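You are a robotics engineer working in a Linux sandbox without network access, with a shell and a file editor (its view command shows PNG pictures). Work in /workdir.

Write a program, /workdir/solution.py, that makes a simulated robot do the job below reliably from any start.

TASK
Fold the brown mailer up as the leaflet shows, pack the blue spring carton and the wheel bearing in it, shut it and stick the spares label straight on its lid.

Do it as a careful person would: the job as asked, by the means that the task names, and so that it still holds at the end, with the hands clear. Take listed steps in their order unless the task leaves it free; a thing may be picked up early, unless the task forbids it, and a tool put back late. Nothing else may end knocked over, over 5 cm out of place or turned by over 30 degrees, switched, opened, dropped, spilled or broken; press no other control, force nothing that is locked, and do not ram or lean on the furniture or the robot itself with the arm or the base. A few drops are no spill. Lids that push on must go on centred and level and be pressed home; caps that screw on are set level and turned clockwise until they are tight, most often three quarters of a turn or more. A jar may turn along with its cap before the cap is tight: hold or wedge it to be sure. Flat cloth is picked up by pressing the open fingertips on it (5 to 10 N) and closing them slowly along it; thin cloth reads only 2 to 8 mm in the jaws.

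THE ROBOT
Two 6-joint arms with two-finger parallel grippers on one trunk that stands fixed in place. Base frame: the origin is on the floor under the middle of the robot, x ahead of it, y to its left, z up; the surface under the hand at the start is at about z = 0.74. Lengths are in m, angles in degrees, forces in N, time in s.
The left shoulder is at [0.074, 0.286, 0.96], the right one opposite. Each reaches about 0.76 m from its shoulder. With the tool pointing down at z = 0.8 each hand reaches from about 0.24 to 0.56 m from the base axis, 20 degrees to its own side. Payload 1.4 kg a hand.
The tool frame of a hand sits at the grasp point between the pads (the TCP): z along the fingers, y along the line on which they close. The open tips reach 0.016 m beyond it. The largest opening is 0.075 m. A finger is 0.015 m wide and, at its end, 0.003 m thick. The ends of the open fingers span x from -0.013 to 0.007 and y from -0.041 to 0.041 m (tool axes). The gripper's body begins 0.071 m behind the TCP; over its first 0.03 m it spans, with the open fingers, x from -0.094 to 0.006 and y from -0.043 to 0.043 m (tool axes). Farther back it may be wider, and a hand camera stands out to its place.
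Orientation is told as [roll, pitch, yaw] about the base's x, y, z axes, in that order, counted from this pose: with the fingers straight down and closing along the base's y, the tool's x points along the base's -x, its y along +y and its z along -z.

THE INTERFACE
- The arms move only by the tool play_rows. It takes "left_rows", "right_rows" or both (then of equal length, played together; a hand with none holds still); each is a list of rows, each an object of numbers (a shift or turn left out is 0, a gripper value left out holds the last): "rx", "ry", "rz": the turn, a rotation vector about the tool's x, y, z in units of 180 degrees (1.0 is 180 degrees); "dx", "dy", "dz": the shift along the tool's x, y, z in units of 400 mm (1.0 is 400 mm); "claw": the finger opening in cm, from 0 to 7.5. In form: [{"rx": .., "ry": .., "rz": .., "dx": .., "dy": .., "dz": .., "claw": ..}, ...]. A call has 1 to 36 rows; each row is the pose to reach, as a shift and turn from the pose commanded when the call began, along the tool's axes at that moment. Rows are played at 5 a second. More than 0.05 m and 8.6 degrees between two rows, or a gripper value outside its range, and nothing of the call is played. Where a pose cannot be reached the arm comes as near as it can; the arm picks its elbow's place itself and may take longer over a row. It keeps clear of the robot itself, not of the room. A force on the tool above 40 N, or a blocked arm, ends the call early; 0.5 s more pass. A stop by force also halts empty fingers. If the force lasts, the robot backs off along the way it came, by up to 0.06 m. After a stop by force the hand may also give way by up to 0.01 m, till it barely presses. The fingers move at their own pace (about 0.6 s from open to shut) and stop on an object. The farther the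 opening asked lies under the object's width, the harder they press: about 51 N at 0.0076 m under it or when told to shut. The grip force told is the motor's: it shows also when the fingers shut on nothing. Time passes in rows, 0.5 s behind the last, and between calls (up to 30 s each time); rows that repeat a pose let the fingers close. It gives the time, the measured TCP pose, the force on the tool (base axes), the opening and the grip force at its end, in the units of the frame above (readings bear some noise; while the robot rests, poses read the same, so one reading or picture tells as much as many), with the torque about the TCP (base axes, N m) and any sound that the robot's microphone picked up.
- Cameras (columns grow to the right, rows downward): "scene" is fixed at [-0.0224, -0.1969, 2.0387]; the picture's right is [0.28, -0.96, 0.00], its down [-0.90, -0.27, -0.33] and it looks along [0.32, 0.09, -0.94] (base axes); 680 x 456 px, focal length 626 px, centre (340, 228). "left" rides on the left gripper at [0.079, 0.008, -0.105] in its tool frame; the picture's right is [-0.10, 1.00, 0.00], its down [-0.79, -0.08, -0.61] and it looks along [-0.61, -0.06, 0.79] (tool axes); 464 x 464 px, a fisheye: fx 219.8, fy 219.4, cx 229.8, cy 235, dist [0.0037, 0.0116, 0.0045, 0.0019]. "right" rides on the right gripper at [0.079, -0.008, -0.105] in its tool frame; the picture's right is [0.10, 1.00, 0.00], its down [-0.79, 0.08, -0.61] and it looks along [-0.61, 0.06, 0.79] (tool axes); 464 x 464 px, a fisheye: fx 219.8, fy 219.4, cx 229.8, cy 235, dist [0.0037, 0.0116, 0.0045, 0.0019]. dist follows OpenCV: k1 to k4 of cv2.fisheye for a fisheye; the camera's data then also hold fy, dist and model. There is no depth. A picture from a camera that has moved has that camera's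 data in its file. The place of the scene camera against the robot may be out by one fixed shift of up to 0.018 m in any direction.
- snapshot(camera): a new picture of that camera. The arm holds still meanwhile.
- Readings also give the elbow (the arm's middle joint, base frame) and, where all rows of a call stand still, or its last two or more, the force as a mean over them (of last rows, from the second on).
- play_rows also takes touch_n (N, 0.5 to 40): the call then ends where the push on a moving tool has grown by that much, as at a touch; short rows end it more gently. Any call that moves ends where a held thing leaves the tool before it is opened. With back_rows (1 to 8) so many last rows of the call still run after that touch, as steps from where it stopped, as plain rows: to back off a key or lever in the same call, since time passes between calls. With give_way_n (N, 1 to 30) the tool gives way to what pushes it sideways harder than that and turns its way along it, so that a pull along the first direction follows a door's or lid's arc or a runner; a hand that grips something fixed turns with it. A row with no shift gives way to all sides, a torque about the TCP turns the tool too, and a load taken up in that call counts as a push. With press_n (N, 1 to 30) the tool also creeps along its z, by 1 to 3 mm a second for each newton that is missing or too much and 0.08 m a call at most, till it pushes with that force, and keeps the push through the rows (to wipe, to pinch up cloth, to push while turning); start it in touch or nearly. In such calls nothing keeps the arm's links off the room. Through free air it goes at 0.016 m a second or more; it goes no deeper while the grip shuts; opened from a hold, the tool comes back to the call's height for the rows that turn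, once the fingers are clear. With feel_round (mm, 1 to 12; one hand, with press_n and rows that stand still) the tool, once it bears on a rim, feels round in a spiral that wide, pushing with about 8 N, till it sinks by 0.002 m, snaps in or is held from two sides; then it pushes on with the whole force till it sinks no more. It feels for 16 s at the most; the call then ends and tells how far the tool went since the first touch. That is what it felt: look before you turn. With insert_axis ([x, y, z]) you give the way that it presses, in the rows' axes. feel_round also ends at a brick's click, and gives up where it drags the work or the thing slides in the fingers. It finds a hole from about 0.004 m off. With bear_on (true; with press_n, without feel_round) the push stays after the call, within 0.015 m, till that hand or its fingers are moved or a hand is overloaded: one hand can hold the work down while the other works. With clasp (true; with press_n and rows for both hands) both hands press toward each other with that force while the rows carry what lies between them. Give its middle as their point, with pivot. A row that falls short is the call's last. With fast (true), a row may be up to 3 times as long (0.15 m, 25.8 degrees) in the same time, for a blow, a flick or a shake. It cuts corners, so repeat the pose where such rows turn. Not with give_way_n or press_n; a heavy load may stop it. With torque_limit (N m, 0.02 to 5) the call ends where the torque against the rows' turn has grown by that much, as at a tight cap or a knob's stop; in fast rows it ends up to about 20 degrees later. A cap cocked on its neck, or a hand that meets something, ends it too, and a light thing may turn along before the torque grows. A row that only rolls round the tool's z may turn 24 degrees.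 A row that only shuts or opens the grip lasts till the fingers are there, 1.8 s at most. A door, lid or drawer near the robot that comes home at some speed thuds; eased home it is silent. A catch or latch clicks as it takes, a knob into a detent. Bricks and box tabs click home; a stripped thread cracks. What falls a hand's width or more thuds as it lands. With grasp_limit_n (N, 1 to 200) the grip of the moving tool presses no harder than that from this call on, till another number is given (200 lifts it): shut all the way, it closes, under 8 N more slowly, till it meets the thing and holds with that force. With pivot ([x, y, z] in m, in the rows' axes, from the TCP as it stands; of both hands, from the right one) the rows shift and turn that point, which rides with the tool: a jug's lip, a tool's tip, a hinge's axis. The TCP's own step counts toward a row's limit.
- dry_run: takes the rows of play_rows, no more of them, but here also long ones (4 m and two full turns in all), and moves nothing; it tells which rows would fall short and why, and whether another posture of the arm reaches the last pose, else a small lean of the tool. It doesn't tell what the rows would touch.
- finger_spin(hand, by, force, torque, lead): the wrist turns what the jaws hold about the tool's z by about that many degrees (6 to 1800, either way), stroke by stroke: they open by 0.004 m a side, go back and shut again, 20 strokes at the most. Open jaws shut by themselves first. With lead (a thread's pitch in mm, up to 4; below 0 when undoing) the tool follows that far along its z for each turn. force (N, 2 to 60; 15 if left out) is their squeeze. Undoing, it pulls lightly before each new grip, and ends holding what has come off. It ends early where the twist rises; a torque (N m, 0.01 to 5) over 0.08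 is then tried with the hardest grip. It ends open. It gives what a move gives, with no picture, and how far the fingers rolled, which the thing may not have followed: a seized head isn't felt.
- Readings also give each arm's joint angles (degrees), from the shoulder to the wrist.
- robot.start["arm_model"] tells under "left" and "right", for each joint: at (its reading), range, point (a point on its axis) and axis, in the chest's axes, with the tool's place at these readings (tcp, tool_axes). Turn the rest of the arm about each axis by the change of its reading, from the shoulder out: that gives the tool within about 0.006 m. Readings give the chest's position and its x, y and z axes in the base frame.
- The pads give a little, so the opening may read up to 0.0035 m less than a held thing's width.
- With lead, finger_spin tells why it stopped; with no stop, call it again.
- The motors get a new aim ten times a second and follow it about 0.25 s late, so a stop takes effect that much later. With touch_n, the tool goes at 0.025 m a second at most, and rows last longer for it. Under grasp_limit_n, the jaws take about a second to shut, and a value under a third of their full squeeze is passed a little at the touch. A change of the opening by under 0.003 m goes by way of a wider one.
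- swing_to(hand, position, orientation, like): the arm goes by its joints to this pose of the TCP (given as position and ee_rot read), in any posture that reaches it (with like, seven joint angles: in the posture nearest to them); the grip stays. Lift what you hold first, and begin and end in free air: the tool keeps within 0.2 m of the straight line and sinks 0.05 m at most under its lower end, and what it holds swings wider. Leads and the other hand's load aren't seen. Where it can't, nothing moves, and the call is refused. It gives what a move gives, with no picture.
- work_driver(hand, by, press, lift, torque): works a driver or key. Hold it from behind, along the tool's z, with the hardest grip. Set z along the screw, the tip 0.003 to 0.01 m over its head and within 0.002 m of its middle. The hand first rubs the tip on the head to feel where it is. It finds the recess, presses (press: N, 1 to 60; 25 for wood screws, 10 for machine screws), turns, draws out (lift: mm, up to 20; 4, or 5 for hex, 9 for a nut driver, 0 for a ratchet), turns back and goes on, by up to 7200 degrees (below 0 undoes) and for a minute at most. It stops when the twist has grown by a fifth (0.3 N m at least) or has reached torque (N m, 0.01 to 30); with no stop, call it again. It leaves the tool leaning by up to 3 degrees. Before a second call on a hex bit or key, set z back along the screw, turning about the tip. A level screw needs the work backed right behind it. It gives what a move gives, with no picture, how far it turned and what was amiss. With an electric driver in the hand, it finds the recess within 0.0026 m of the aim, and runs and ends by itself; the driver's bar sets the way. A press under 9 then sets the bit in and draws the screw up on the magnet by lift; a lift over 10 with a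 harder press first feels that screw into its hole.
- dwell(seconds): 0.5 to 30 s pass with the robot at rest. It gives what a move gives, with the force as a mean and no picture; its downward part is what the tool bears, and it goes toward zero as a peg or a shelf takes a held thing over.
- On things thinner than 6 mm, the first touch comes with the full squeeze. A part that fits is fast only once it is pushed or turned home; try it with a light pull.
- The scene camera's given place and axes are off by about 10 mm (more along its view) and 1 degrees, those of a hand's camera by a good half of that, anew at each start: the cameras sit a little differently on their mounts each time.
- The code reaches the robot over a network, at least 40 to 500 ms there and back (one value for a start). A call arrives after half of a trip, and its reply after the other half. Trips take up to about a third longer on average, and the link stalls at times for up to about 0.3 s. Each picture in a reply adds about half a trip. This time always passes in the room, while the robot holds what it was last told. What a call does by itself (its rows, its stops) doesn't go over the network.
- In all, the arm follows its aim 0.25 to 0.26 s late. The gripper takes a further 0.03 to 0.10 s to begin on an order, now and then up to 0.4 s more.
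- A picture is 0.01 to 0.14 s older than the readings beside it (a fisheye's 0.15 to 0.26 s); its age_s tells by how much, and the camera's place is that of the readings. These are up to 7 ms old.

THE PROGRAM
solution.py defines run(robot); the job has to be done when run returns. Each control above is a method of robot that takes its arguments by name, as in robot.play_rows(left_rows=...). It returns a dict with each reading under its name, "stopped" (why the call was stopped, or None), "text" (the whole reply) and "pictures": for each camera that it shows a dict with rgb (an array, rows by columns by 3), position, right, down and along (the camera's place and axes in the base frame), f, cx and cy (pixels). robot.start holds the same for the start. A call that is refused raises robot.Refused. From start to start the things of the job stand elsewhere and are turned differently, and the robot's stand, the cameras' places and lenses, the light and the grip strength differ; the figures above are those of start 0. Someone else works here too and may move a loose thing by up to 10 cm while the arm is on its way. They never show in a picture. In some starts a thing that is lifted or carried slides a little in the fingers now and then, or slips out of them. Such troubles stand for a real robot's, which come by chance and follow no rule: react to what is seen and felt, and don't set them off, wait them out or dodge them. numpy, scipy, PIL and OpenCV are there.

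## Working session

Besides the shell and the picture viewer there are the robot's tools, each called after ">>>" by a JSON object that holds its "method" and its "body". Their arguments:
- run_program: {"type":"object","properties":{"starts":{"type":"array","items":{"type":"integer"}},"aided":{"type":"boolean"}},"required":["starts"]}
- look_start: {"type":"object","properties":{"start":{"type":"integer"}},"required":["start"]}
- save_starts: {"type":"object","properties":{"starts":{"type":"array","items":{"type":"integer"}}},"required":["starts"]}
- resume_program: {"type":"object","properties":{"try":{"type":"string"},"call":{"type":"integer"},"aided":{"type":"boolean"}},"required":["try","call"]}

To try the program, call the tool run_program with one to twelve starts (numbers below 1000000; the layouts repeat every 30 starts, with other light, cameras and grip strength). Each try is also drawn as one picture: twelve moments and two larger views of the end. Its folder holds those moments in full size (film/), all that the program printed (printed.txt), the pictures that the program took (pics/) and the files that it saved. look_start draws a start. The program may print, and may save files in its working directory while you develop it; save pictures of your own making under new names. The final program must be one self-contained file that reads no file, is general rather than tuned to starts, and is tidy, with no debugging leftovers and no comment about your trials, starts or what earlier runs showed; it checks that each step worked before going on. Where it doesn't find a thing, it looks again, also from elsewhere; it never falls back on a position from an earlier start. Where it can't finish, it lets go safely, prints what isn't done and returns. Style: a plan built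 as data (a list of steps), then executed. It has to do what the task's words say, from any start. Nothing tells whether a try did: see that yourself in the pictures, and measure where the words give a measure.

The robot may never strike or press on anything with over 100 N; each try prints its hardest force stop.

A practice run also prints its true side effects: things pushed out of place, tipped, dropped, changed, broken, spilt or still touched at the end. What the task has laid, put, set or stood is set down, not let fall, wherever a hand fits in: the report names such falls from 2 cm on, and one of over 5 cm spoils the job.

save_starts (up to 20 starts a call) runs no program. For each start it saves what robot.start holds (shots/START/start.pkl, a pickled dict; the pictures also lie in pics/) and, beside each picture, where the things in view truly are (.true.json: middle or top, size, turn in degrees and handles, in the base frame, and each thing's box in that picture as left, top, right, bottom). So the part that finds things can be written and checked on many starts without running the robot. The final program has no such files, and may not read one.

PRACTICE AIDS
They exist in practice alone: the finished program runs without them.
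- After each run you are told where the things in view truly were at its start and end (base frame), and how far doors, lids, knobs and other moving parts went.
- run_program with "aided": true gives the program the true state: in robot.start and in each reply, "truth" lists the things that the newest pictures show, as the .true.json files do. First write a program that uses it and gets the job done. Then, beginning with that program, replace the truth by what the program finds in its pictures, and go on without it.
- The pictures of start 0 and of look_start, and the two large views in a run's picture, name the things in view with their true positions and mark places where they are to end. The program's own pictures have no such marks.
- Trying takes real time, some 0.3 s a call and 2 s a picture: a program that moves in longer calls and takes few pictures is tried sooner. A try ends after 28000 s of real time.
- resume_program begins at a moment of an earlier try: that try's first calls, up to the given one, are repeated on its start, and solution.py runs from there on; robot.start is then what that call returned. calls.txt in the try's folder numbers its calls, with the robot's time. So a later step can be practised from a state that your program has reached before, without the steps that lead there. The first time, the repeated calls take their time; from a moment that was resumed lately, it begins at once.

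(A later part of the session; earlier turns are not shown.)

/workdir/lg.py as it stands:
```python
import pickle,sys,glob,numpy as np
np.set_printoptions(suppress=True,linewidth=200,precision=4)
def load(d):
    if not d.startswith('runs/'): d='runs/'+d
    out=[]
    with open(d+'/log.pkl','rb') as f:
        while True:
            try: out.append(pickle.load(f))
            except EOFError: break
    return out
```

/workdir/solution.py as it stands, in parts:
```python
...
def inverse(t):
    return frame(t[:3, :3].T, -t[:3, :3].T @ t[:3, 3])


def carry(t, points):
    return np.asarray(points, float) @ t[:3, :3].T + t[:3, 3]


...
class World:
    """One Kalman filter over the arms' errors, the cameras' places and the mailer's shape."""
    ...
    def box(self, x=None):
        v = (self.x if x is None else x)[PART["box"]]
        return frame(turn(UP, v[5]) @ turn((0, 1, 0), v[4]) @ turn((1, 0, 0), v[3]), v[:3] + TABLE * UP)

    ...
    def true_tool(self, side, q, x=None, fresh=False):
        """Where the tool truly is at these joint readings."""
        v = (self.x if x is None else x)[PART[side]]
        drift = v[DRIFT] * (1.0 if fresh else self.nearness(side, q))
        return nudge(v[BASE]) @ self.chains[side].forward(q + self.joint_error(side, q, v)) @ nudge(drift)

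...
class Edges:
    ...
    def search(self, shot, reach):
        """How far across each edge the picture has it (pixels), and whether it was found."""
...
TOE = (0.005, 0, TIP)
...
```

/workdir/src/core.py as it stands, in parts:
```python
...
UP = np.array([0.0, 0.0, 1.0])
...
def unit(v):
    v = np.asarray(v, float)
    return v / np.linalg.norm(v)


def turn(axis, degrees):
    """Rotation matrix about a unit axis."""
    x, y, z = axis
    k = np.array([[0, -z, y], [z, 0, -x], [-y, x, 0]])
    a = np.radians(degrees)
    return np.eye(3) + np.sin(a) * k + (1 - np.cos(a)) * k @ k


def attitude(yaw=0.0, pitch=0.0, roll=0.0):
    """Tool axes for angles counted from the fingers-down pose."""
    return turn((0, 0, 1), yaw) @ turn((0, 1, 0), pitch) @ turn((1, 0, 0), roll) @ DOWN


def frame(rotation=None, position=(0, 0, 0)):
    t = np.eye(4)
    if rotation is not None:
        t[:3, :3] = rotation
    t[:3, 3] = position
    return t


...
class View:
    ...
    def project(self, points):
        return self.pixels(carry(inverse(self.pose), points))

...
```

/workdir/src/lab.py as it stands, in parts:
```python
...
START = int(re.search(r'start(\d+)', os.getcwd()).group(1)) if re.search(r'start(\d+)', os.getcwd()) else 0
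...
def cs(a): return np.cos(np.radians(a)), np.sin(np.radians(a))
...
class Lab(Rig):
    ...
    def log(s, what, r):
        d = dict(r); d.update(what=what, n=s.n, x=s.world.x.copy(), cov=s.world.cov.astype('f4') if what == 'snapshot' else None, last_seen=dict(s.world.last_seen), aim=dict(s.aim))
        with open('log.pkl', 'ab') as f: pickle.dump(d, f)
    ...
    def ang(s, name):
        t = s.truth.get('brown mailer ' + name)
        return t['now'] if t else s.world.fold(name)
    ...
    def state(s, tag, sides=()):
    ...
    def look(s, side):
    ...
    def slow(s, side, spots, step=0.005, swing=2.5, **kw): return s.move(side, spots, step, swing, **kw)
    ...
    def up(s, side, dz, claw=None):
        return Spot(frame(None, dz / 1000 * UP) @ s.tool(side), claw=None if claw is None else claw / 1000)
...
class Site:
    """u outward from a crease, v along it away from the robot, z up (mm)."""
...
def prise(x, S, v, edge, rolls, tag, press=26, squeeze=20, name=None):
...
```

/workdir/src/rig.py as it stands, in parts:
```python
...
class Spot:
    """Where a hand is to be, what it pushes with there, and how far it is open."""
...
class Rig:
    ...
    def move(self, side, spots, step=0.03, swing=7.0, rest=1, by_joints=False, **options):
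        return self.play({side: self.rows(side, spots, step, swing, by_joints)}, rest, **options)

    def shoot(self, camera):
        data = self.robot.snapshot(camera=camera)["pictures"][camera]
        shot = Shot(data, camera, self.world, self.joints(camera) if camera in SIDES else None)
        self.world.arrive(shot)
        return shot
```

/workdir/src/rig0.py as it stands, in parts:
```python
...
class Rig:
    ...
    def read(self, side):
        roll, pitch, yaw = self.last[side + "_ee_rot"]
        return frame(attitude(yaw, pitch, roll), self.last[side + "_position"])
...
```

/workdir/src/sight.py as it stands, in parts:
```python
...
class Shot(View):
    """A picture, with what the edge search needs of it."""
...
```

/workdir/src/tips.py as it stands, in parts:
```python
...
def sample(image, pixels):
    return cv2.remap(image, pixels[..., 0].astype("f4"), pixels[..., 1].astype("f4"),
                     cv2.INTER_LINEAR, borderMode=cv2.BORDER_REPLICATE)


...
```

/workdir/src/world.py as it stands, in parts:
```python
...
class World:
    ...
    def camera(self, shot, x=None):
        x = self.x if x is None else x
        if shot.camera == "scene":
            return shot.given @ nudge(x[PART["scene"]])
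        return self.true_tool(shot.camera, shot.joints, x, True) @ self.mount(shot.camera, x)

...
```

View /workdir/runs/009_start5/film.png

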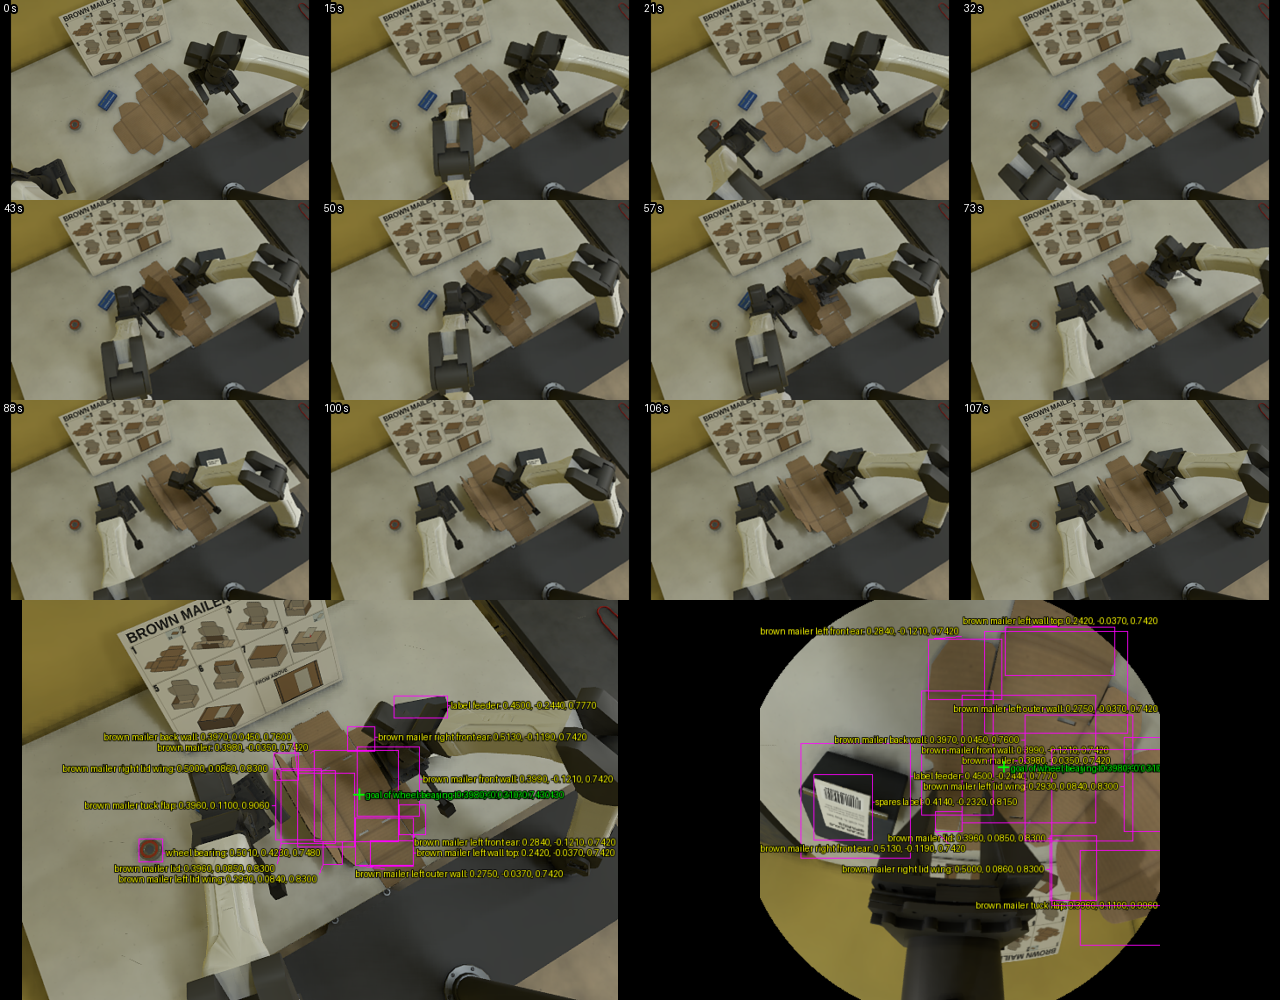

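```bash
cd /workdir
python - <<'E'
from lg import *
L=load('009_start5')
for t in L[-1].get('truth',L[-2]['truth'])[:5]: print(t)
for r in L:
    if 'truth' in r and r['n']>=7:
        T={t['name'][13:]:t.get('now') for t in r['truth']}
        print(r['n'],r.get('t'),[T.get(k) for k in('back wall','lid','tuck flap')],end=' | ')
E
head -c 1500 runs/009_start5/printed.txt
```

```text
{'name': 'brown mailer', 'centre': [0.398, -0.035, 0.742], 'size': [0.186, 0.113, 0.003], 'yaw': 1.0, 'tilt': 0, 'foot_top_z': [0.74, 0.743]}
{'name': 'blue spring carton', 'centre': [0.534, 0.252, 0.749], 'size': [0.085, 0.045, 0.019], 'yaw': 119.0, 'tilt': 0, 'foot_top_z': [0.74, 0.759]}
{'name': 'brown mailer inside', 'top': [0.398, -0.031, 0.743], 'size': [0.142, 0.086], 'yaw': 1.0}
{'name': 'wheel bearing', 'centre': [0.501, 0.423, 0.748], 'size': [0.047, 0.046, 0.017], 'yaw': -44.0, 'tilt': 0, 'foot_top_z': [0.74, 0.757]}
{'name': 'spares label', 'centre': [0.414, -0.232, 0.815], 'size': [0.06, 0.09, 0.0], 'yaw': -107.0, 'tilt': 0, 'foot_top_z': [0.814, 0.816]}
7 16.5 [-0.0, -0.0, 45.8] | 8 20.6 [-0.0, -0.0, 19.2] | 9 25.5 [-0.0, -0.0, 19.2] | 10 None [-0.0, -0.0, 19.2] | 11 None [-0.0, -0.0, 19.2] | 12 32.2 [-0.0, -0.0, 19.2] | 13 33.8 [-0.0, 0.0, 20.3] | 14 35.3 [1.0, 3.7, 32.3] | 15 37.6 [16.3, 13.2, 27.7] | 16 40.1 [50.1, 25.2, 20.7] | 17 42.4 [52.2, 67.2, 20.2] | 18 None [52.2, 67.2, 20.2] | 19 None [52.2, 67.2, 20.2] | 20 45.6 [63.4, 68.2, 4.0] | 21 47.7 [41.2, 51.9, 14.4] | 22 50.4 [78.2, 51.7, -4.7] | 23 52.5 [50.1, 47.2, 5.1] | 24 55.4 [80.8, 47.7, -8.1] | 25 57.5 [56.7, 49.4, 1.4] | 26 60.2 [79.5, 49.2, -8.2] | 27 62.0 [63.5, 49.4, 0.8] | 28 67.9 [63.4, 49.3, 0.8] | 29 72.5 [40.8, 36.2, 0.9] | 30 None [40.8, 36.2, 0.9] | 31 None [40.8, 36.2, 0.9] | 32 76.2 [40.8, 36.2, 0.9] |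 33 None [40.8, 36.2, 0.9] | 34 82.8 [40.8, 36.2, 0.9] | 35 84.3 [None, 35.9, 0.9] | 36 86.6 [None, 35.9, 0.9] | 37 88.5 [40.1, 35.9, 0.9] | 38 90.8 [None, 35.1, 0.9] | 39 94.4 [38.4, 34.9, 0.9] | 40 95.9 [38.3, 34.9, 0.9] | 41 97.4 [38.3, 34.8, 0.9] | 42 None [38.3, 34.8, 0.9] | 43 100.2 [38.3, 34.8, 0.9] | 44 101.7 [38.3, 34.8, 0.9] | 45 104.8 [37.4, 34.4, 0.9] | 46 None [37.4, 34.4, 0.9] | 47 None [37.4, 34.4, 0.9] | 48 None [37.4, 34.4, 0.9] | 
```

```bash
cd /workdir; python - <<'E'
from PIL import Image
a=[Image.open('runs/009_start5/film/%s'%n) for n in ('03_32s.png','05_50s.png','07_73s.png','08_88s.png')]
print(a[0].size)
W=Image.new('RGB',(1400,1000))
for k,i in enumerate(a): W.paste(i.crop((170,90,590,390)).resize((700,500),Image.LANCZOS),(k%2*700,k//2*500))
W.save('v/a.png')
E
```

```text
(640, 400)
```

View /workdir/v/a.png

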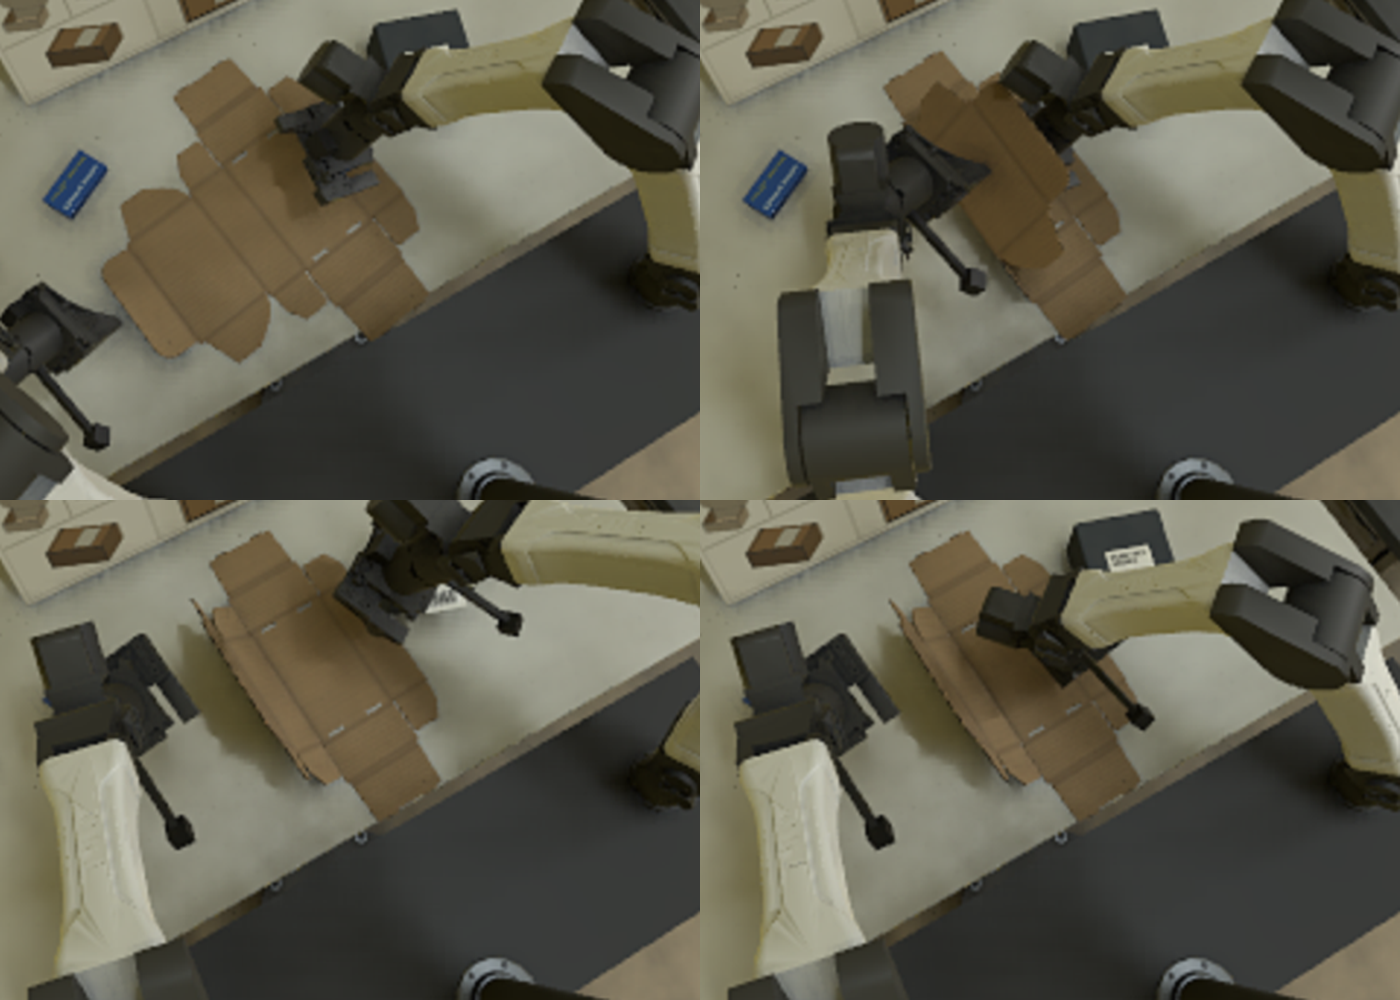

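```bash
cd /workdir; cat > env.py <<'E'
import os,sys,pickle,re,numpy as np
np.set_printoptions(suppress=True,linewidth=200,precision=4)
for n in open('/workdir/mk.sh').read().split():
    pass
MODS=re.search(r'MODS="([^"]*)"',open('/workdir/mk.sh').read()).group(1).split()
for m in MODS: exec(compile(open('/workdir/src/%s.py'%m).read(),m,'exec'))
from lg import load
def world_at(log,n):
    r=[r for r in log if r['n']<=n]
    w=World(log[0]); w.x=r[-1]['x'].copy(); w.last_seen=r[-1]['last_seen']
    c=[a['cov'] for a in r if a.get('cov') is not None]
    if c: w.cov=c[-1].astype(float)
    return w
E
cat mk.sh
cat > mk.sh <<'E'
MODS="core tips mailer world sight rig lab"
cd /workdir; for m in $MODS "$@"; do cat src/$m.py; done > solution.py; python -m py_compile solution.py
E
python - <<'E'
from env import *
log=load('009_start5')
for r in log:
    if r['n'] in (32,35): print(r['text'][:900]); w=world_at(log,r['n']); q=np.array(r['right_joint angles'])[w.chains['right'].keep]; print(carry(inverse(w.box())@w.true_tool('right',q),TOE))
m=log[0]['arm_model']['left']; 
ch=World(log[0]).chains['left']
print(ch.limits.T); T=inverse(ch.tool)
for p,a in zip(ch.points,ch.axes): print(carry(T,p)*1000,T[:3,:3]@a)
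E
```

```text
cat src/core.py src/tips.py src/mailer.py src/world.py src/sight.py src/rig.py src/lab.py src/$1.py > solution.py; python -c "import ast;ast.parse(open('solution.py').read())"
t: 76.2
left_position: [0.3823, 0.1789, 0.9124]
left_ee_rot: [-20.9, -19.9, 7.2]
left_contact_force: [0.3, 0.0, 0.0]
left_mean force: [-0.05, -1.11, 0.19]
left_wrist_torque: [0.02, 0.01, 0.02]
left_finger_gap: 0.0737
left_gripper_force: 0.1
left_joint angles: [11.9, 4.4, 0.0, 118.5, 31.7, 76.5, 18.4]
left_elbow: [0.0981, 0.2919, 1.2215]
right_position: [0.3694, -0.1257, 0.7923]
right_ee_rot: [4.9, -18.9, 5.0]
right_contact_force: [0.4, 0.0, 0.7]
right_mean force: [0.44, -1.07, -2.72]
right_wrist_torque: [0.03, 0.05, 0.0]
right_finger_gap: 0.0751
right_gripper_force: 0.0
right_joint angles: [28.1, 23.8, 0.0, 121.9, 15.0, 92.7, 21.7]
right_elbow: [0.1709, -0.2401, 1.2008]
right joints allow a turn about the tool's z of: [100.0, -150.0]
chest position: [-0.0001, -0.0001, 0.9602]
chest axes: [[1.0, 0.0, 0.0], [0.0, 1.0, 0.0], [0.0, 0.0, 1.0]]
stops so far: 1, the hardest at 40 N
stopped in r
[-0.0342 -0.0803  0.0298]
t: 84.3
left_position: [0.3823, 0.1784, 0.9125]
left_ee_rot: [-20.9, -19.9, 7.1]
left_contact_force: [-0.8, -0.1, -0.3]
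left_mean force: [-0.7, 0.34, 0.37]
left_wrist_torque: [-0.02, 0.0, -0.01]
left_finger_gap: 0.0737
left_gripper_force: 0.0
left_joint angles: [12.0, 4.4, 0.0, 118.5, 31.7, 76.5, 18.5]
left_elbow: [0.0981, 0.2919, 1.2215]
right_position: [0.3574, -0.144, 0.7668]
right_ee_rot: [-6.8, -18.8, 10.9]
right_contact_force: [-0.1, -1.4, 3.6]
right_mean force: [-5.12, 5.58, 27.53]
right_wrist_torque: [0.07, 0.0, 0.02]
right_finger_gap: 0.0603
right_gripper_force: 0.1
right_joint angles: [31.5, 27.3, 0.0, 123.9, 13.4, 102.9, 20.1]
right_elbow: [0.1807, -0.2249, 1.1954]
right joints allow a turn about the tool's z of: [100.0, -140.0]
chest position: [-0.0001, -0.0001, 0.9602]
chest axes: [[1.0, 0.0, 0.0], [0.0, 1.0, 0.0], [0.0, 0.0, 1.0]]
stops so far: 2, the hardest at 40 N
stoppe
[-0.0454 -0.1024  0.0065]
[[-148.  -88.    2.  -88.    2. -118.]
 [ 173.  118.  175.   88.  178.  118.]]
[ 171.6165 -196.4889   61.5597] [-0.0006 -0.0048  1.    ]
[ 156.8168 -182.9193   20.7156] [0.6713 0.7412 0.004 ]
[ 143.1509 -169.0804 -242.5292] [0.6713 0.7412 0.004 ]
[ -43.8554    0.2739 -240.2276] [0.6713 0.7412 0.004 ]
[ -73.2474   26.5666 -166.318 ] [-0.7412  0.6713 -0.    ]
[ -44.021     0.0491 -130.9275] [ 0. -0. -1.]
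```

```bash
cd /workdir; python - <<'E'
import json,glob
for s in range(30):
    f=sorted(glob.glob('shots/%d/**/*.true.json'%s,recursive=True)); T={}
    for a in f:
        d=json.load(open(a)); d=d if isinstance(d,list) else d.get('things',d)
        for t in d: T[t['name']]=t
    g=lambda n:(lambda t:'%4.0f %4.0f %4.0f'%(t['centre'][0]*1000,t['centre'][1]*1000,t.get('yaw',0)) if t else '-')(T.get(n))
    print(s,g('brown mailer'),'| f',g('label feeder'),'| c',g('blue spring carton')[:9],'| b',g('wheel bearing')[:9])
print(list(T))
E
```

```text
0  322 -147  -98 | f - | c  367  288 | b  511  111
1  370   41  -58 | f - | c  419  395 | b  520  459
2  482 -135 -109 | f  620 -409 -110 | c  406  163 | b  571  121
3  396   46  172 | f - | c  258  419 | b  378  259
4  447  -15   70 | f - | c  565  283 | b  454  325
5  385    5    9 | f  450 -243 -107 | c  534  252 | b  501  423
6  339   18  -71 | f - | c  558  348 | b  311  313
7  351   -6  -97 | f - | c  571  159 | b  435  274
8  431  -37 -127 | f - | c  473  418 | b  531  242
9  329 -110  -37 | f  331 -430  -98 | c  454  275 | b  304  254
10  473 -122  -42 | f - | c  386  209 | b  476  273
11  516   10   33 | f  550 -215  -58 | c  588  413 | b  397  394
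12  381   50  -73 | f - | c  537  291 | b  517  412
13  319  -82 -116 | f - | c  434  166 | b  299  234
14  488   17  119 | f - | c  307  464 | b  454  263
15  446  -49  -59 | f  553 -346  -66 | c  511  268 | b  426  336
16  338  -66  -71 | f - | c  562  229 | b  510  359
17  394  -19 -112 | f  360 -326  -96 | c  547  258 | b  384  380
18  495   38   42 | f  463 -217  -93 | c  550  482 | b  516  337
19  534  -96   43 | f - | c  558  287 | b  449  180
20  418  165 -157 | f - | c  464  473 | b  494  353
21  482    5   85 | f - | c  469  448 | b  425  223
22  389  180  154 | f - | c  366  368 | b  471  382
23  410   38  -60 | f  385 -254  -73 | c  571  287 | b  467  452
24  497  -21  144 | f - | c  611  383 | b  513  194
25  365  -14 -122 | f - | c  256  274 | b  512  179
26  393  -52  -25 | f - | c  474  346 | b  378  263
27  433  110 -106 | f - | c  574  499 | b  592  339
28  475  161  -90 | f - | c  665  534 | b  574  369
29  319   33 -117 | f - | c  515  166 | b  366  274
['brown mailer', 'blue spring carton', 'brown mailer inside', 'wheel bearing', 'spares label', 'brown mailer right back ear', 'brown mailer right wall top', 'brown mailer right inner wall', 'brown mailer right outer wall', 'brown mailer left front ear', 'brown mailer right lid wing', 'brown mailer left outer wall', 'brown mailer front wall', 'brown mailer left wall top', 'brown mailer right front ear', 'brown mailer back wall']
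```

```bash
cd /workdir; cat > src/x7.py <<'E'
def portrait(x):
    # right camera looks at the left hand against the table
    Rr=attitude(0,0,0)
    cam=np.array([0.33,-0.06,1.02])
    x.move(R,[Spot(frame(attitude(60,0,0),(0.36,-0.05,0.97)))],rest=2)
    for claw in (0.0,0.074):
        for spin in (0,-90,90,45):
            Rm=attitude(0,0,-50)@turn(UP,spin)
            x.move(L,[Spot(frame(Rm,(0.43,0.06,0.86)),claw=claw)],rest=3,step=.04,swing=8); x.shoot(R); x.shoot('scene')
def job(x):
    V=START//30; w=x.world
    if V==2: return portrait(x)
    S=Site(x,L,'front wall'); n='front wall'
    sp=prise(x,S,0,59,(10,20,30,40),'front',press=20,squeeze=11)
    x.slow(L,[x.up(L,4,60),x.up(L,14,74),x.up(L,70)],step=.012,tag='open')
    th=x.ang(n)
    def on(th,r,lean=None,claw=None,gap=0,finger=0,f=0):
        c,s=cs(th); return S(r*c+(1.5*s if finger else 0)*finger,0,1.5+r*s-(1.5*c if finger else 0)*finger,90-th if lean is None else lean,-15,0,finger,gap,(0,0,-f),claw)
    lean=min(52,90-th)
    x.move(L,[S(80,0,75,lean,-15,claw=40),on(th,75,lean)],rest=2); x.look(L)
    x.slow(L,[on(th+4,45,lean),on(90-lean,28)],step=.012,tag='in')
    x.move(L,[on(90-lean,28,claw=0)],rest=4,grasp_limit_n=30,tag='grip')
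    at=90-lean
    for th,hold in ((60,0),(90,0),(90,8),(110,0),(130,0),(150,0),(150,8),(160,0)) if V==0 else ((120,0),(120,0),(120,0),(158,0)):
        x.move(L,[on(t,28,claw=0) for t in np.linspace(at,th,int(abs(th-at)/7)+2)[1:]],rest=2,tag='to%d'%th)
        if hold: x.reply=x.robot.dwell(seconds=hold); x.state('held')
        x.slow(L,[on(th,28,None,g,g,-1) for g in (15,30,45,60)],step=.012,rest=3,tag='let')
        at=max(min(th,x.ang(n)+12),45)
        if th>=158: break
        x.slow(L,[on(th,28,None,g,g,-1) for g in (45,30,15)]+[on(th,28,claw=0)],step=.012,rest=2,tag='regrip'); at=th
    x.reply=x.robot.dwell(seconds=10); x.state('dwell')
    x.slow(L,[x.up(L,80)],step=.012,tag='up')
    x.reply=x.robot.dwell(seconds=20); x.state('dwell')
E
sh mk.sh x7
```

```text
(no output)
```

>>> {"method": "run_program", "body": {"starts": [3,33,63], "aided": true}}

```text
start 3: the program ran to its end; ended at 15 s after 8 calls; force stops 0; side effects: none; picture: runs/010_start3/film.png
truly, at the start (base frame, m): brown mailer middle [0.396, 0.046, 0.741], turned 172.0 degrees; blue spring carton middle [0.258, 0.419, 0.749], turned -56.0 degrees; brown mailer inside top [0.396, 0.042, 0.743], turned 172.0 degrees; wheel bearing middle [0.378, 0.259, 0.748], turned 40.0 degrees; spares label middle [0.47, -0.313, 0.815], turned -59.0 degrees; brown mailer lid middle [0.372, -0.123, 0.741], turned to -0.0 degrees (shut 90.0, open 0.0); brown mailer right lid wing middle [0.269, -0.109, 0.741], turned to 0.0 degrees (shut 90.0, open 0.0); brown mailer back wall middle [0.384, -0.04, 0.741], turned to -0.0 degrees (shut 90.0, open 0.0); brown mailer right back ear middle [0.27, -0.021, 0.741], turned to 0.0 degrees (shut 90.0, open 0.0); brown mailer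 tuck flap middle [0.36, -0.203, 0.741], turned to -0.0 degrees (shut 90.0, open 0.0); brown mailer right front ear middle [0.295, 0.146, 0.741], turned to -0.0 degrees (shut 90.0, open 0.0); brown mailer left lid wing middle [0.474, -0.139, 0.741], turned to 0.0 degrees (shut 90.0, open 0.0); brown mailer right outer wall middle [0.275, 0.063, 0.741], turned to -0.0 degrees (shut 90.0, open 0.0); brown mailer front wall middle [0.409, 0.13, 0.741], turned to 0.0 degrees (shut 90.0, open 0.0); brown mailer left back ear middle [0.498, -0.055, 0.741], turned to 0.0 degrees (shut 90.0, open 0.0); brown mailer right wall top middle [0.242, 0.068, 0.741], turned to -0.0 degrees (shut 90.0, open 0.0)
truly, at the end (base frame, m): brown mailer middle [0.392, 0.049, 0.742], turned 172.0 degrees; blue spring carton middle [0.258, 0.419, 0.749], turned -56.0 degrees; brown mailer inside top [0.392, 0.045, 0.743], turned 172.0 degrees; wheel bearing middle [0.378, 0.259, 0.748], turned 40.0 degrees; spares label middle [0.47, -0.313, 0.815], turned -59.0 degrees; brown mailer front wall middle [0.404, 0.133, 0.742], turned to 0.3 degrees (shut 90.0, open 0.0); brown mailer left front ear middle [0.518, 0.117, 0.742], turned to 0.0 degrees (shut 90.0, open 0.0); brown mailer right front ear middle [0.29, 0.148, 0.742], turned to 0.0 degrees (shut 90.0, open 0.0); brown mailer left outer wall middle [0.514, 0.032, 0.742], turned to 0.2 degrees (shut 90.0, open 0.0); brown mailer right outer wall middle [0.27, 0.065, 0.742], turned to 0.1 degrees (shut 90.0, open 0.0); brown mailer back wall middle [0.38, -0.037, 0.742], turned to -0.0 degrees (shut 90.0, open 0.0); brown mailer left wall top middle [0.547, 0.027, 0.742], turned to -0.0 degrees (shut 90.0, open 0.0); brown mailer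 right wall top middle [0.238, 0.07, 0.742], turned to -0.1 degrees (shut 90.0, open 0.0); brown mailer left back ear middle [0.494, -0.051, 0.742], turned to 0.1 degrees (shut 90.0, open 0.0); brown mailer right back ear middle [0.267, -0.02, 0.742], turned to 0.1 degrees (shut 90.0, open 0.0); brown mailer left inner wall middle [0.579, 0.023, 0.742], turned to -0.0 degrees (shut 90.0, open 0.0)
truly, parts that move: brown mailer lid turns from 90 (shut) to 0 (open) degrees: -0 at the start, -0 to -0 on the way, -0 at the end; brown mailer right lid wing turns from 90 (shut) to 0 (open) degrees: 0 at the start, 0 to 0 on the way, 0 at the end; brown mailer back wall turns from 90 (shut) to 0 (open) degrees: -0 at the start, -0 to -0 on the way, -0 at the end; brown mailer right back ear turns from 90 (shut) to 0 (open) degrees: 0 at the start, 0 to 0.1 on the way, 0.1 at the end; brown mailer tuck flap turns from 90 (shut) to 0 (open) degrees: -0 at the start, -0 to -0 on the way, -0 at the end; brown mailer right front ear turns from 90 (shut) to 0 (open) degrees: -0 at the start, -0 to -0 on the way, 0 at the end; brown mailer left lid wing turns from 90 (shut) to 0 (open) degrees: 0 at the start, 0 to 0 on the way, 0 at the end; brown mailer right outer wall turns from 90 (shut) to 0 (open) degrees: -0 at the start, -0 to 0.1 on the way, 0.1 at the end

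start 33: the program ran to its end; ended at 15 s after 8 calls; force stops 0; side effects: none; picture: runs/010_start33/film.png
truly, at the start (base frame, m): brown mailer middle [0.396, 0.046, 0.741], turned 172.0 degrees; blue spring carton middle [0.258, 0.419, 0.749], turned -56.0 degrees; brown mailer inside top [0.396, 0.042, 0.743], turned 172.0 degrees; wheel bearing middle [0.378, 0.259, 0.748], turned 40.0 degrees; spares label middle [0.47, -0.313, 0.815], turned -59.0 degrees; brown mailer right lid wing middle [0.269, -0.109, 0.741], turned to 0.0 degrees (shut 90.0, open 0.0); brown mailer right back ear middle [0.27, -0.021, 0.741], turned to 0.0 degrees (shut 90.0, open 0.0); brown mailer right front ear middle [0.295, 0.146, 0.741], turned to -0.0 degrees (shut 90.0, open 0.0); brown mailer front wall middle [0.409, 0.13, 0.741], turned to 0.0 degrees (shut 90.0, open 0.0); brown mailer lid middle [0.372, -0.123, 0.741], turned to -0.0 degrees (shut 90.0, open 0.0); brown mailer back wall middle [0.384, -0.04, 0.741], turned to -0.0 degrees (shut 90.0, open 0.0); brown mailer right outer wall middle [0.275, 0.063, 0.741], turned to -0.0 degrees (shut 90.0, open 0.0); brown mailer right wall top middle [0.242, 0.068, 0.741], turned to -0.0 degrees (shut 90.0, open 0.0); brown mailer tuck flap middle [0.36, -0.203, 0.741], turned to -0.0 degrees (shut 90.0, open 0.0); brown mailer right inner wall middle [0.21, 0.073, 0.741], turned to 0.0 degrees (shut 90.0, open 0.0); brown mailer left front ear middle [0.522, 0.113, 0.741], turned to -0.0 degrees (shut 90.0, open 0.0)
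truly, at the end (base frame, m): brown mailer middle [0.392, 0.046, 0.742], turned 172.0 degrees; blue spring carton middle [0.258, 0.419, 0.749], turned -56.0 degrees; brown mailer inside top [0.392, 0.042, 0.743], turned 172.0 degrees; wheel bearing middle [0.378, 0.259, 0.748], turned 40.0 degrees; spares label middle [0.47, -0.313, 0.815], turned -59.0 degrees; brown mailer front wall middle [0.404, 0.13, 0.742], turned to 0.4 degrees (shut 90.0, open 0.0); brown mailer left front ear middle [0.518, 0.114, 0.742], turned to 0.4 degrees (shut 90.0, open 0.0); brown mailer right front ear middle [0.29, 0.145, 0.742], turned to 0.2 degrees (shut 90.0, open 0.0); brown mailer left outer wall middle [0.514, 0.029, 0.742], turned to 0.3 degrees (shut 90.0, open 0.0); brown mailer right outer wall middle [0.271, 0.062, 0.742], turned to 0.1 degrees (shut 90.0, open 0.0); brown mailer back wall middle [0.381, -0.04, 0.742], turned to -0.0 degrees (shut 90.0, open 0.0); brown mailer left wall top middle [0.547, 0.024, 0.742], turned to 0.0 degrees (shut 90.0, open 0.0); brown mailer right wall top middle [0.238, 0.067, 0.742], turned to -0.0 degrees (shut 90.0, open 0.0); brown mailer left back ear middle [0.495, -0.054, 0.742], turned to 0.3 degrees (shut 90.0, open 0.0); brown mailer right back ear middle [0.267, -0.023, 0.742], turned to 0.1 degrees (shut 90.0, open 0.0); brown mailer left inner wall middle [0.579, 0.02, 0.742], turned to 0.0 degrees (shut 90.0, open 0.0)
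truly, parts that move: brown mailer right lid wing turns from 90 (shut) to 0 (open) degrees: 0 at the start, 0 to 0 on the way, 0 at the end; brown mailer right back ear turns from 90 (shut) to 0 (open) degrees: 0 at the start, 0 to 0.1 on the way, 0.1 at the end; brown mailer right front ear turns from 90 (shut) to 0 (open) degrees: -0 at the start, -0 to 0.2 on the way, 0.2 at the end; brown mailer front wall turns from 90 (shut) to 0 (open) degrees: 0 at the start, 0 to 0.4 on the way, 0.4 at the end; brown mailer lid turns from 90 (shut) to 0 (open) degrees: -0 at the start, -0 to -0 on the way, -0 at the end; brown mailer back wall turns from 90 (shut) to 0 (open) degrees: -0 at the start, -0 to -0 on the way, -0 at the end; brown mailer right outer wall turns from 90 (shut) to 0 (open) degrees: -0 at the start, -0 to 0.2 on the way, 0.1 at the end; brown mailer right wall top turns from 90 (shut) to 0 (open) degrees: -0 at the start, -0 to -0 on the way, -0 at the end

start 63: the program ran to its end; ended at 31 s after 26 calls; force stops 0; side effects: none; picture: runs/010_start63/film.png
truly, at the start (base frame, m): brown mailer middle [0.396, 0.046, 0.741], turned 172.0 degrees; blue spring carton middle [0.258, 0.419, 0.749], turned -56.0 degrees; brown mailer inside top [0.396, 0.042, 0.743], turned 172.0 degrees; wheel bearing middle [0.378, 0.259, 0.748], turned 40.0 degrees; spares label middle [0.47, -0.313, 0.815], turned -59.0 degrees; brown mailer right back ear middle [0.27, -0.021, 0.741], turned to 0.0 degrees (shut 90.0, open 0.0); brown mailer right lid wing middle [0.269, -0.109, 0.741], turned to 0.0 degrees (shut 90.0, open 0.0); brown mailer right front ear middle [0.295, 0.146, 0.741], turned to -0.0 degrees (shut 90.0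, open 0.0); brown mailer right outer wall middle [0.275, 0.063, 0.741], turned to -0.0 degrees (shut 90.0, open 0.0); brown mailer back wall middle [0.384, -0.04, 0.741], turned to -0.0 degrees (shut 90.0, open 0.0); brown mailer right wall top middle [0.242, 0.068, 0.741], turned to -0.0 degrees (shut 90.0, open 0.0); brown mailer front wall middle [0.409, 0.13, 0.741], turned to 0.0 degrees (shut 90.0, open 0.0); brown mailer lid middle [0.372, -0.123, 0.741], turned to -0.0 degrees (shut 90.0, open 0.0); brown mailer right inner wall middle [0.21, 0.073, 0.741], turned to 0.0 degrees (shut 90.0, open 0.0); brown mailer tuck flap middle [0.36, -0.203, 0.741], turned to -0.0 degrees (shut 90.0, open 0.0); brown mailer left front ear middle [0.522, 0.113, 0.741], turned to -0.0 degrees (shut 90.0, open 0.0)
truly, at the end (base frame, m): brown mailer middle [0.396, 0.046, 0.741], turned 172.0 degrees; blue spring carton middle [0.258, 0.419, 0.749], turned -56.0 degrees; brown mailer inside top [0.396, 0.042, 0.743], turned 172.0 degrees; wheel bearing middle [0.378, 0.259, 0.748], turned 40.0 degrees; spares label middle [0.47, -0.313, 0.815], turned -59.0 degrees; brown mailer front wall middle [0.409, 0.13, 0.741], turned to 0.0 degrees (shut 90.0, open 0.0); brown mailer left outer wall middle [0.518, 0.028, 0.741], turned to -0.0 degrees (shut 90.0, open 0.0); brown mailer left front ear middle [0.522, 0.113, 0.741], turned to -0.0 degrees (shut 90.0, open 0.0); brown mailer back wall middle [0.384, -0.04, 0.741], turned to -0.0 degrees (shut 90.0, open 0.0); brown mailer left wall top middle [0.55, 0.023, 0.741], turned to 0.0 degrees (shut 90.0, open 0.0); brown mailer left back ear middle [0.498, -0.055, 0.741], turned to 0.0 degrees (shut 90.0, open 0.0); brown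 mailer left inner wall middle [0.582, 0.018, 0.741], turned to 0.0 degrees (shut 90.0, open 0.0); brown mailer right outer wall middle [0.275, 0.063, 0.741], turned to -0.0 degrees (shut 90.0, open 0.0); brown mailer right front ear middle [0.295, 0.146, 0.741], turned to -0.0 degrees (shut 90.0, open 0.0); brown mailer right back ear middle [0.27, -0.021, 0.741], turned to 0.0 degrees (shut 90.0, open 0.0); brown mailer right wall top middle [0.242, 0.068, 0.741], turned to -0.0 degrees (shut 90.0, open 0.0)
truly, parts that move: brown mailer right back ear turns from 90 (shut) to 0 (open) degrees: 0 at the start, 0 to 0 on the way, 0 at the end; brown mailer right lid wing turns from 90 (shut) to 0 (open) degrees: 0 at the start, 0 to 0 on the way, 0 at the end; brown mailer right front ear turns from 90 (shut) to 0 (open) degrees: -0 at the start, -0 to -0 on the way, -0 at the end; brown mailer right outer wall turns from 90 (shut) to 0 (open) degrees: -0 at the start, -0 to -0 on the way, -0 at the end; brown mailer back wall turns from 90 (shut) to 0 (open) degrees: -0 at the start, -0 to -0 on the way, -0 at the end; brown mailer right wall top turns from 90 (shut) to 0 (open) degrees: -0 at the start, -0 to -0 on the way, -0 at the end; brown mailer front wall turns from 90 (shut) to 0 (open) degrees: 0 at the start, 0 to 0 on the way, 0 at the end; brown mailer lid turns from 90 (shut) to 0 (open) degrees: -0 at the start, -0 to -0 on the way, -0 at the end
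```

```bash
cd /workdir; cat runs/010_start3/notes.txt runs/010_start33/notes.txt; cat runs/010_start63/notes.txt; python - <<'E'
from PIL import Image
import glob
f=sorted(glob.glob('runs/010_start63/pics/0*_right.png'))[1:]
W=Image.new('RGB',(464*4,928))
for k,n in enumerate(f): W.paste(Image.open(n),(k%4*464,k//4*464))
W.resize((1400,700)).save('v/a.png')
E
grep -n "prise\|pinch" src/x4.py src/x3.py | head; sed -n 1,30p src/x4.py
```

```text
2 look l 118 150 [1 -5 -2]
3 front down L[5 -88 -2]g75/0F[2 1 19] box 396 46 172
4 front shut L[4 -84 -2]g63/6F[0 1 18] box 396 48 172
5 front roll10 L[5 -74 3]g38/0F[-2 2 10]
6 front roll20 L[4 -55 2]g8/0F[1 1 12] box 397 53 172
7 FAIL front
2 look l 126 156 [0 -5 -2]
3 front down L[4 -89 -2]g75/0F[-1 1 19] box 396 46 172
4 front shut L[4 -83 -2]g53/5F[0 1 19] box 396 48 172
5 front roll10 L[4 -76 3]g36/0F[-1 2 17]
6 front roll20 L[3 -56 0]g0/33F[-3 3 13] box 397 54 172
7 FAIL front
8 !! left hand row 2 (row 2: joint 6 at its end (1 is at the shoulder); short by 0.001 m and 8.
20 !! left hand row 2 (row 2: joint 6 at its end (1 is at the shoulder); short by 0.001 m and 8.
def run(robot):
    x=X(robot); x.box=boxof(robot.start['truth']); V=START//30
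    for s in SIDES: x.see_mount(View(robot.start['pictures'][s]),s)
    L,R='left','right'; S=np.sin; C=np.cos; rad=np.radians
    def arc(th,r,X=-50): return np.array((X,-56.5-r*C(rad(th)),1.5+r*S(rad(th))-1.5*C(rad(th))))
    rp=lambda p,F=None:x.P(R,p,90,-30,0,at=(0.005,0,TIP),F=F)
    park=frame(DOWN,[0.3,-0.35,0.92])
    x.do({L:x.path(L,[x.P(L,(-50,-90,50),-90,-10,0)]),R:x.path(R,[rp((60,25,50))] if V!=2 else [park],claw=0)})
    x.look(L,first=True)
    if V!=2:
        x.look(R,first=True); x.mv(R,[rp((60,25,12))],hold=1); x.look(R)
        x.slow(R,[rp((60,25,3)),rp((60,25,3),(0,0,-12))],tag='hold'); x.rebox()
    def rad_f(th,f,up=0): return (0,f*C(rad(th))+up*S(rad(th)),-f*S(rad(th))+up*C(rad(th)))
    def pad(pit,roll,g=74): return lambda p,F=None,roll=roll:x.P(L,p,-90,pit,roll,at=(0.004,-g/2000,TIP),F=F)
    def lift(P,push,ths,tag):
        for th in ths:
            x.slow(L,[P(arc(th,59),rad_f(th,push,0.5))],tag=tag+' lift%d'%th)
            if x.ang('front wall')<th*0.2 and th>6: return False
        return True
    def trialA(P,push,press,claw,tag,ths=(4,9,15)):
        x.mv(L,[P((-50,-121,30)),P((-50,-121,10))],claw=claw,hold=1); x.look(L)
        x.slow(L,[P((-50,-121,0),(0,0,-press))],tag=tag+' down')
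        x.slow(L,[P((-50,-115.5,0),(0,push,-press))],tag=tag+' push')
        return lift(P,push,ths,tag)
    def catch(pit,press,sq,tag,yaw=-90,I=(-50,-45.5,3),sgn=1):
        pp=lambda dz,roll,g,F=None:x.P(L,np.add(I,(0,0,dz)),yaw,pit,roll*sgn,at=(0.002,sgn*g/2000,TIP),F=F)
        x.mv(L,[pp(35,3,74),pp(10,3,74)],claw=0.074,hold=1); x.look(L)
        x.slow(L,[pp(0,4,74),pp(0,4,74,(0,0,-press))],tag=tag+' down')
        x.mv(L,[pp(0,4,70,(0,0,-press))],claw=0.0,hold=4,tag=tag+' shut',grasp_limit_n=sq)
        return pp
```

View /workdir/v/a.png

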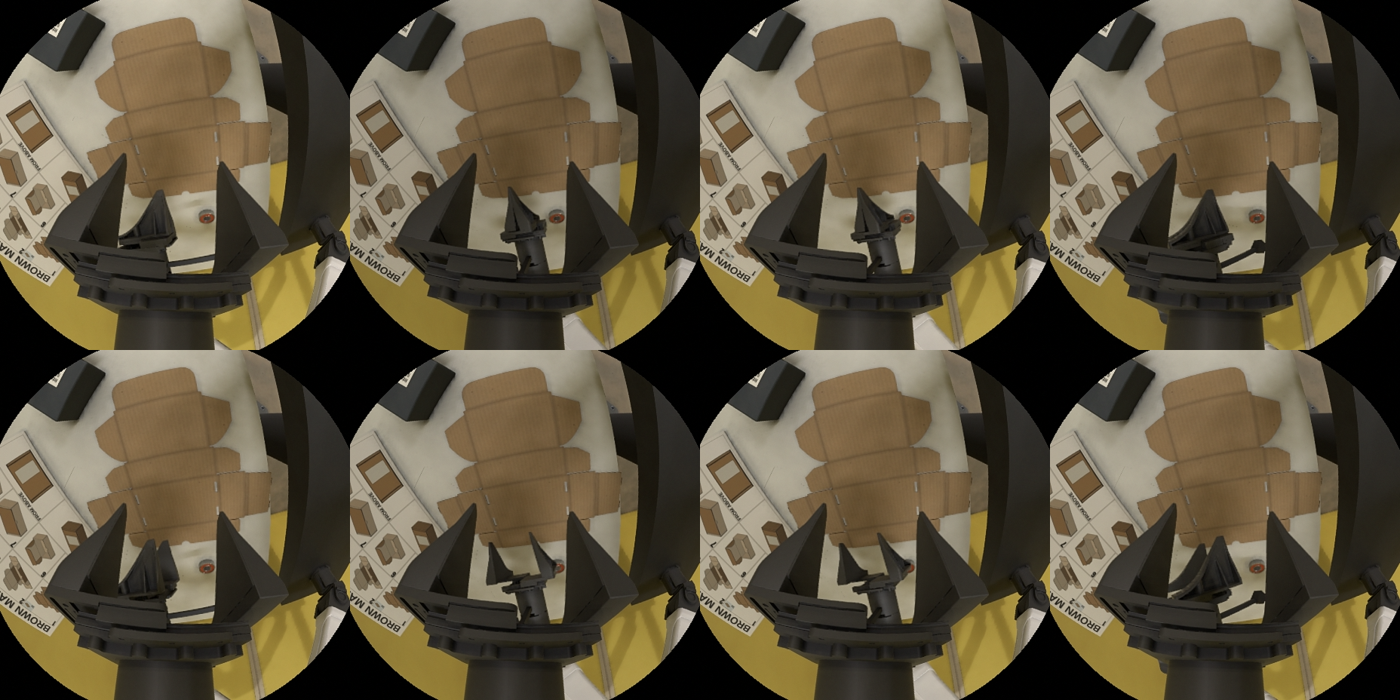

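```bash
cd /workdir; cat > t_hand.py <<'E'
from env import *
log=load('010_start63'); tiles=[]
w=world_at(log,99)
for i,r in enumerate(log):
    if r['what']=='snapshot' and 'right' in r['pictures']:
        prev=log[i-1]; sh=Shot(r['pictures']['right'],'right',w); sh.pose=w.camera(sh)
        q=np.array(prev['left_joint angles'])[w.chains['left'].keep]; T=w.true_tool('left',q)
        # rectified pinhole view aimed at the hand, tool z down
        c=carry(T,(-.03,0,-.07)); z=unit(c-sh.pose[:3,3]); y=unit(T[:3,2]-z*(z@T[:3,2])); xx=np.cross(y,z)
        u,v=np.meshgrid(np.arange(-175,175),np.arange(-175,175))
        P=c+(u[...,None]*xx+v[...,None]*y)*0.0007
        im=sample(sh.rgb,sh.project(P)); im=(255*(im/255.)**.6).astype('u1')
        def px(p):
            p=carry(T,np.array(p)/1000)-sh.pose[:3,3]; p=p/(p@z)[...,None]*np.linalg.norm(c-sh.pose[:3,3]); return np.stack([p@xx,p@y],-1)/0.0007+175
        g=prev['left_finger_gap']*500
        for zz in (-71,-101): cv2.polylines(im,[px([(-94,-43,zz),(6,-43,zz),(6,43,zz),(-94,43,zz)]).astype('i4')],True,(255,0,0),1)
        for s in (-1,1): cv2.polylines(im,[px([(6,s*g,16),(6,s*g,-71),(-94,s*g,-71),(0,s*g,16)]).astype('i4')],True,(0,255,0),1)
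        for p in ((79,8,-105),(-44,0,-131),(-44,0,-166)): cv2.circle(im,tuple(px(p).astype(int).tolist()),3,(0,255,255),-1)
        cv2.putText(im,str((T[:3,:3].T@z).round(1)),(5,340),0,.45,(255,255,255))
        tiles.append(im)
t=[tiles[k] for k in (0,1,3,4,5,7)]
cv2.imwrite('v/a.png',np.vstack([np.hstack(t[:3]),np.hstack(t[3:])])[...,::-1])
E
python t_hand.py
```

```text
(no output)
```

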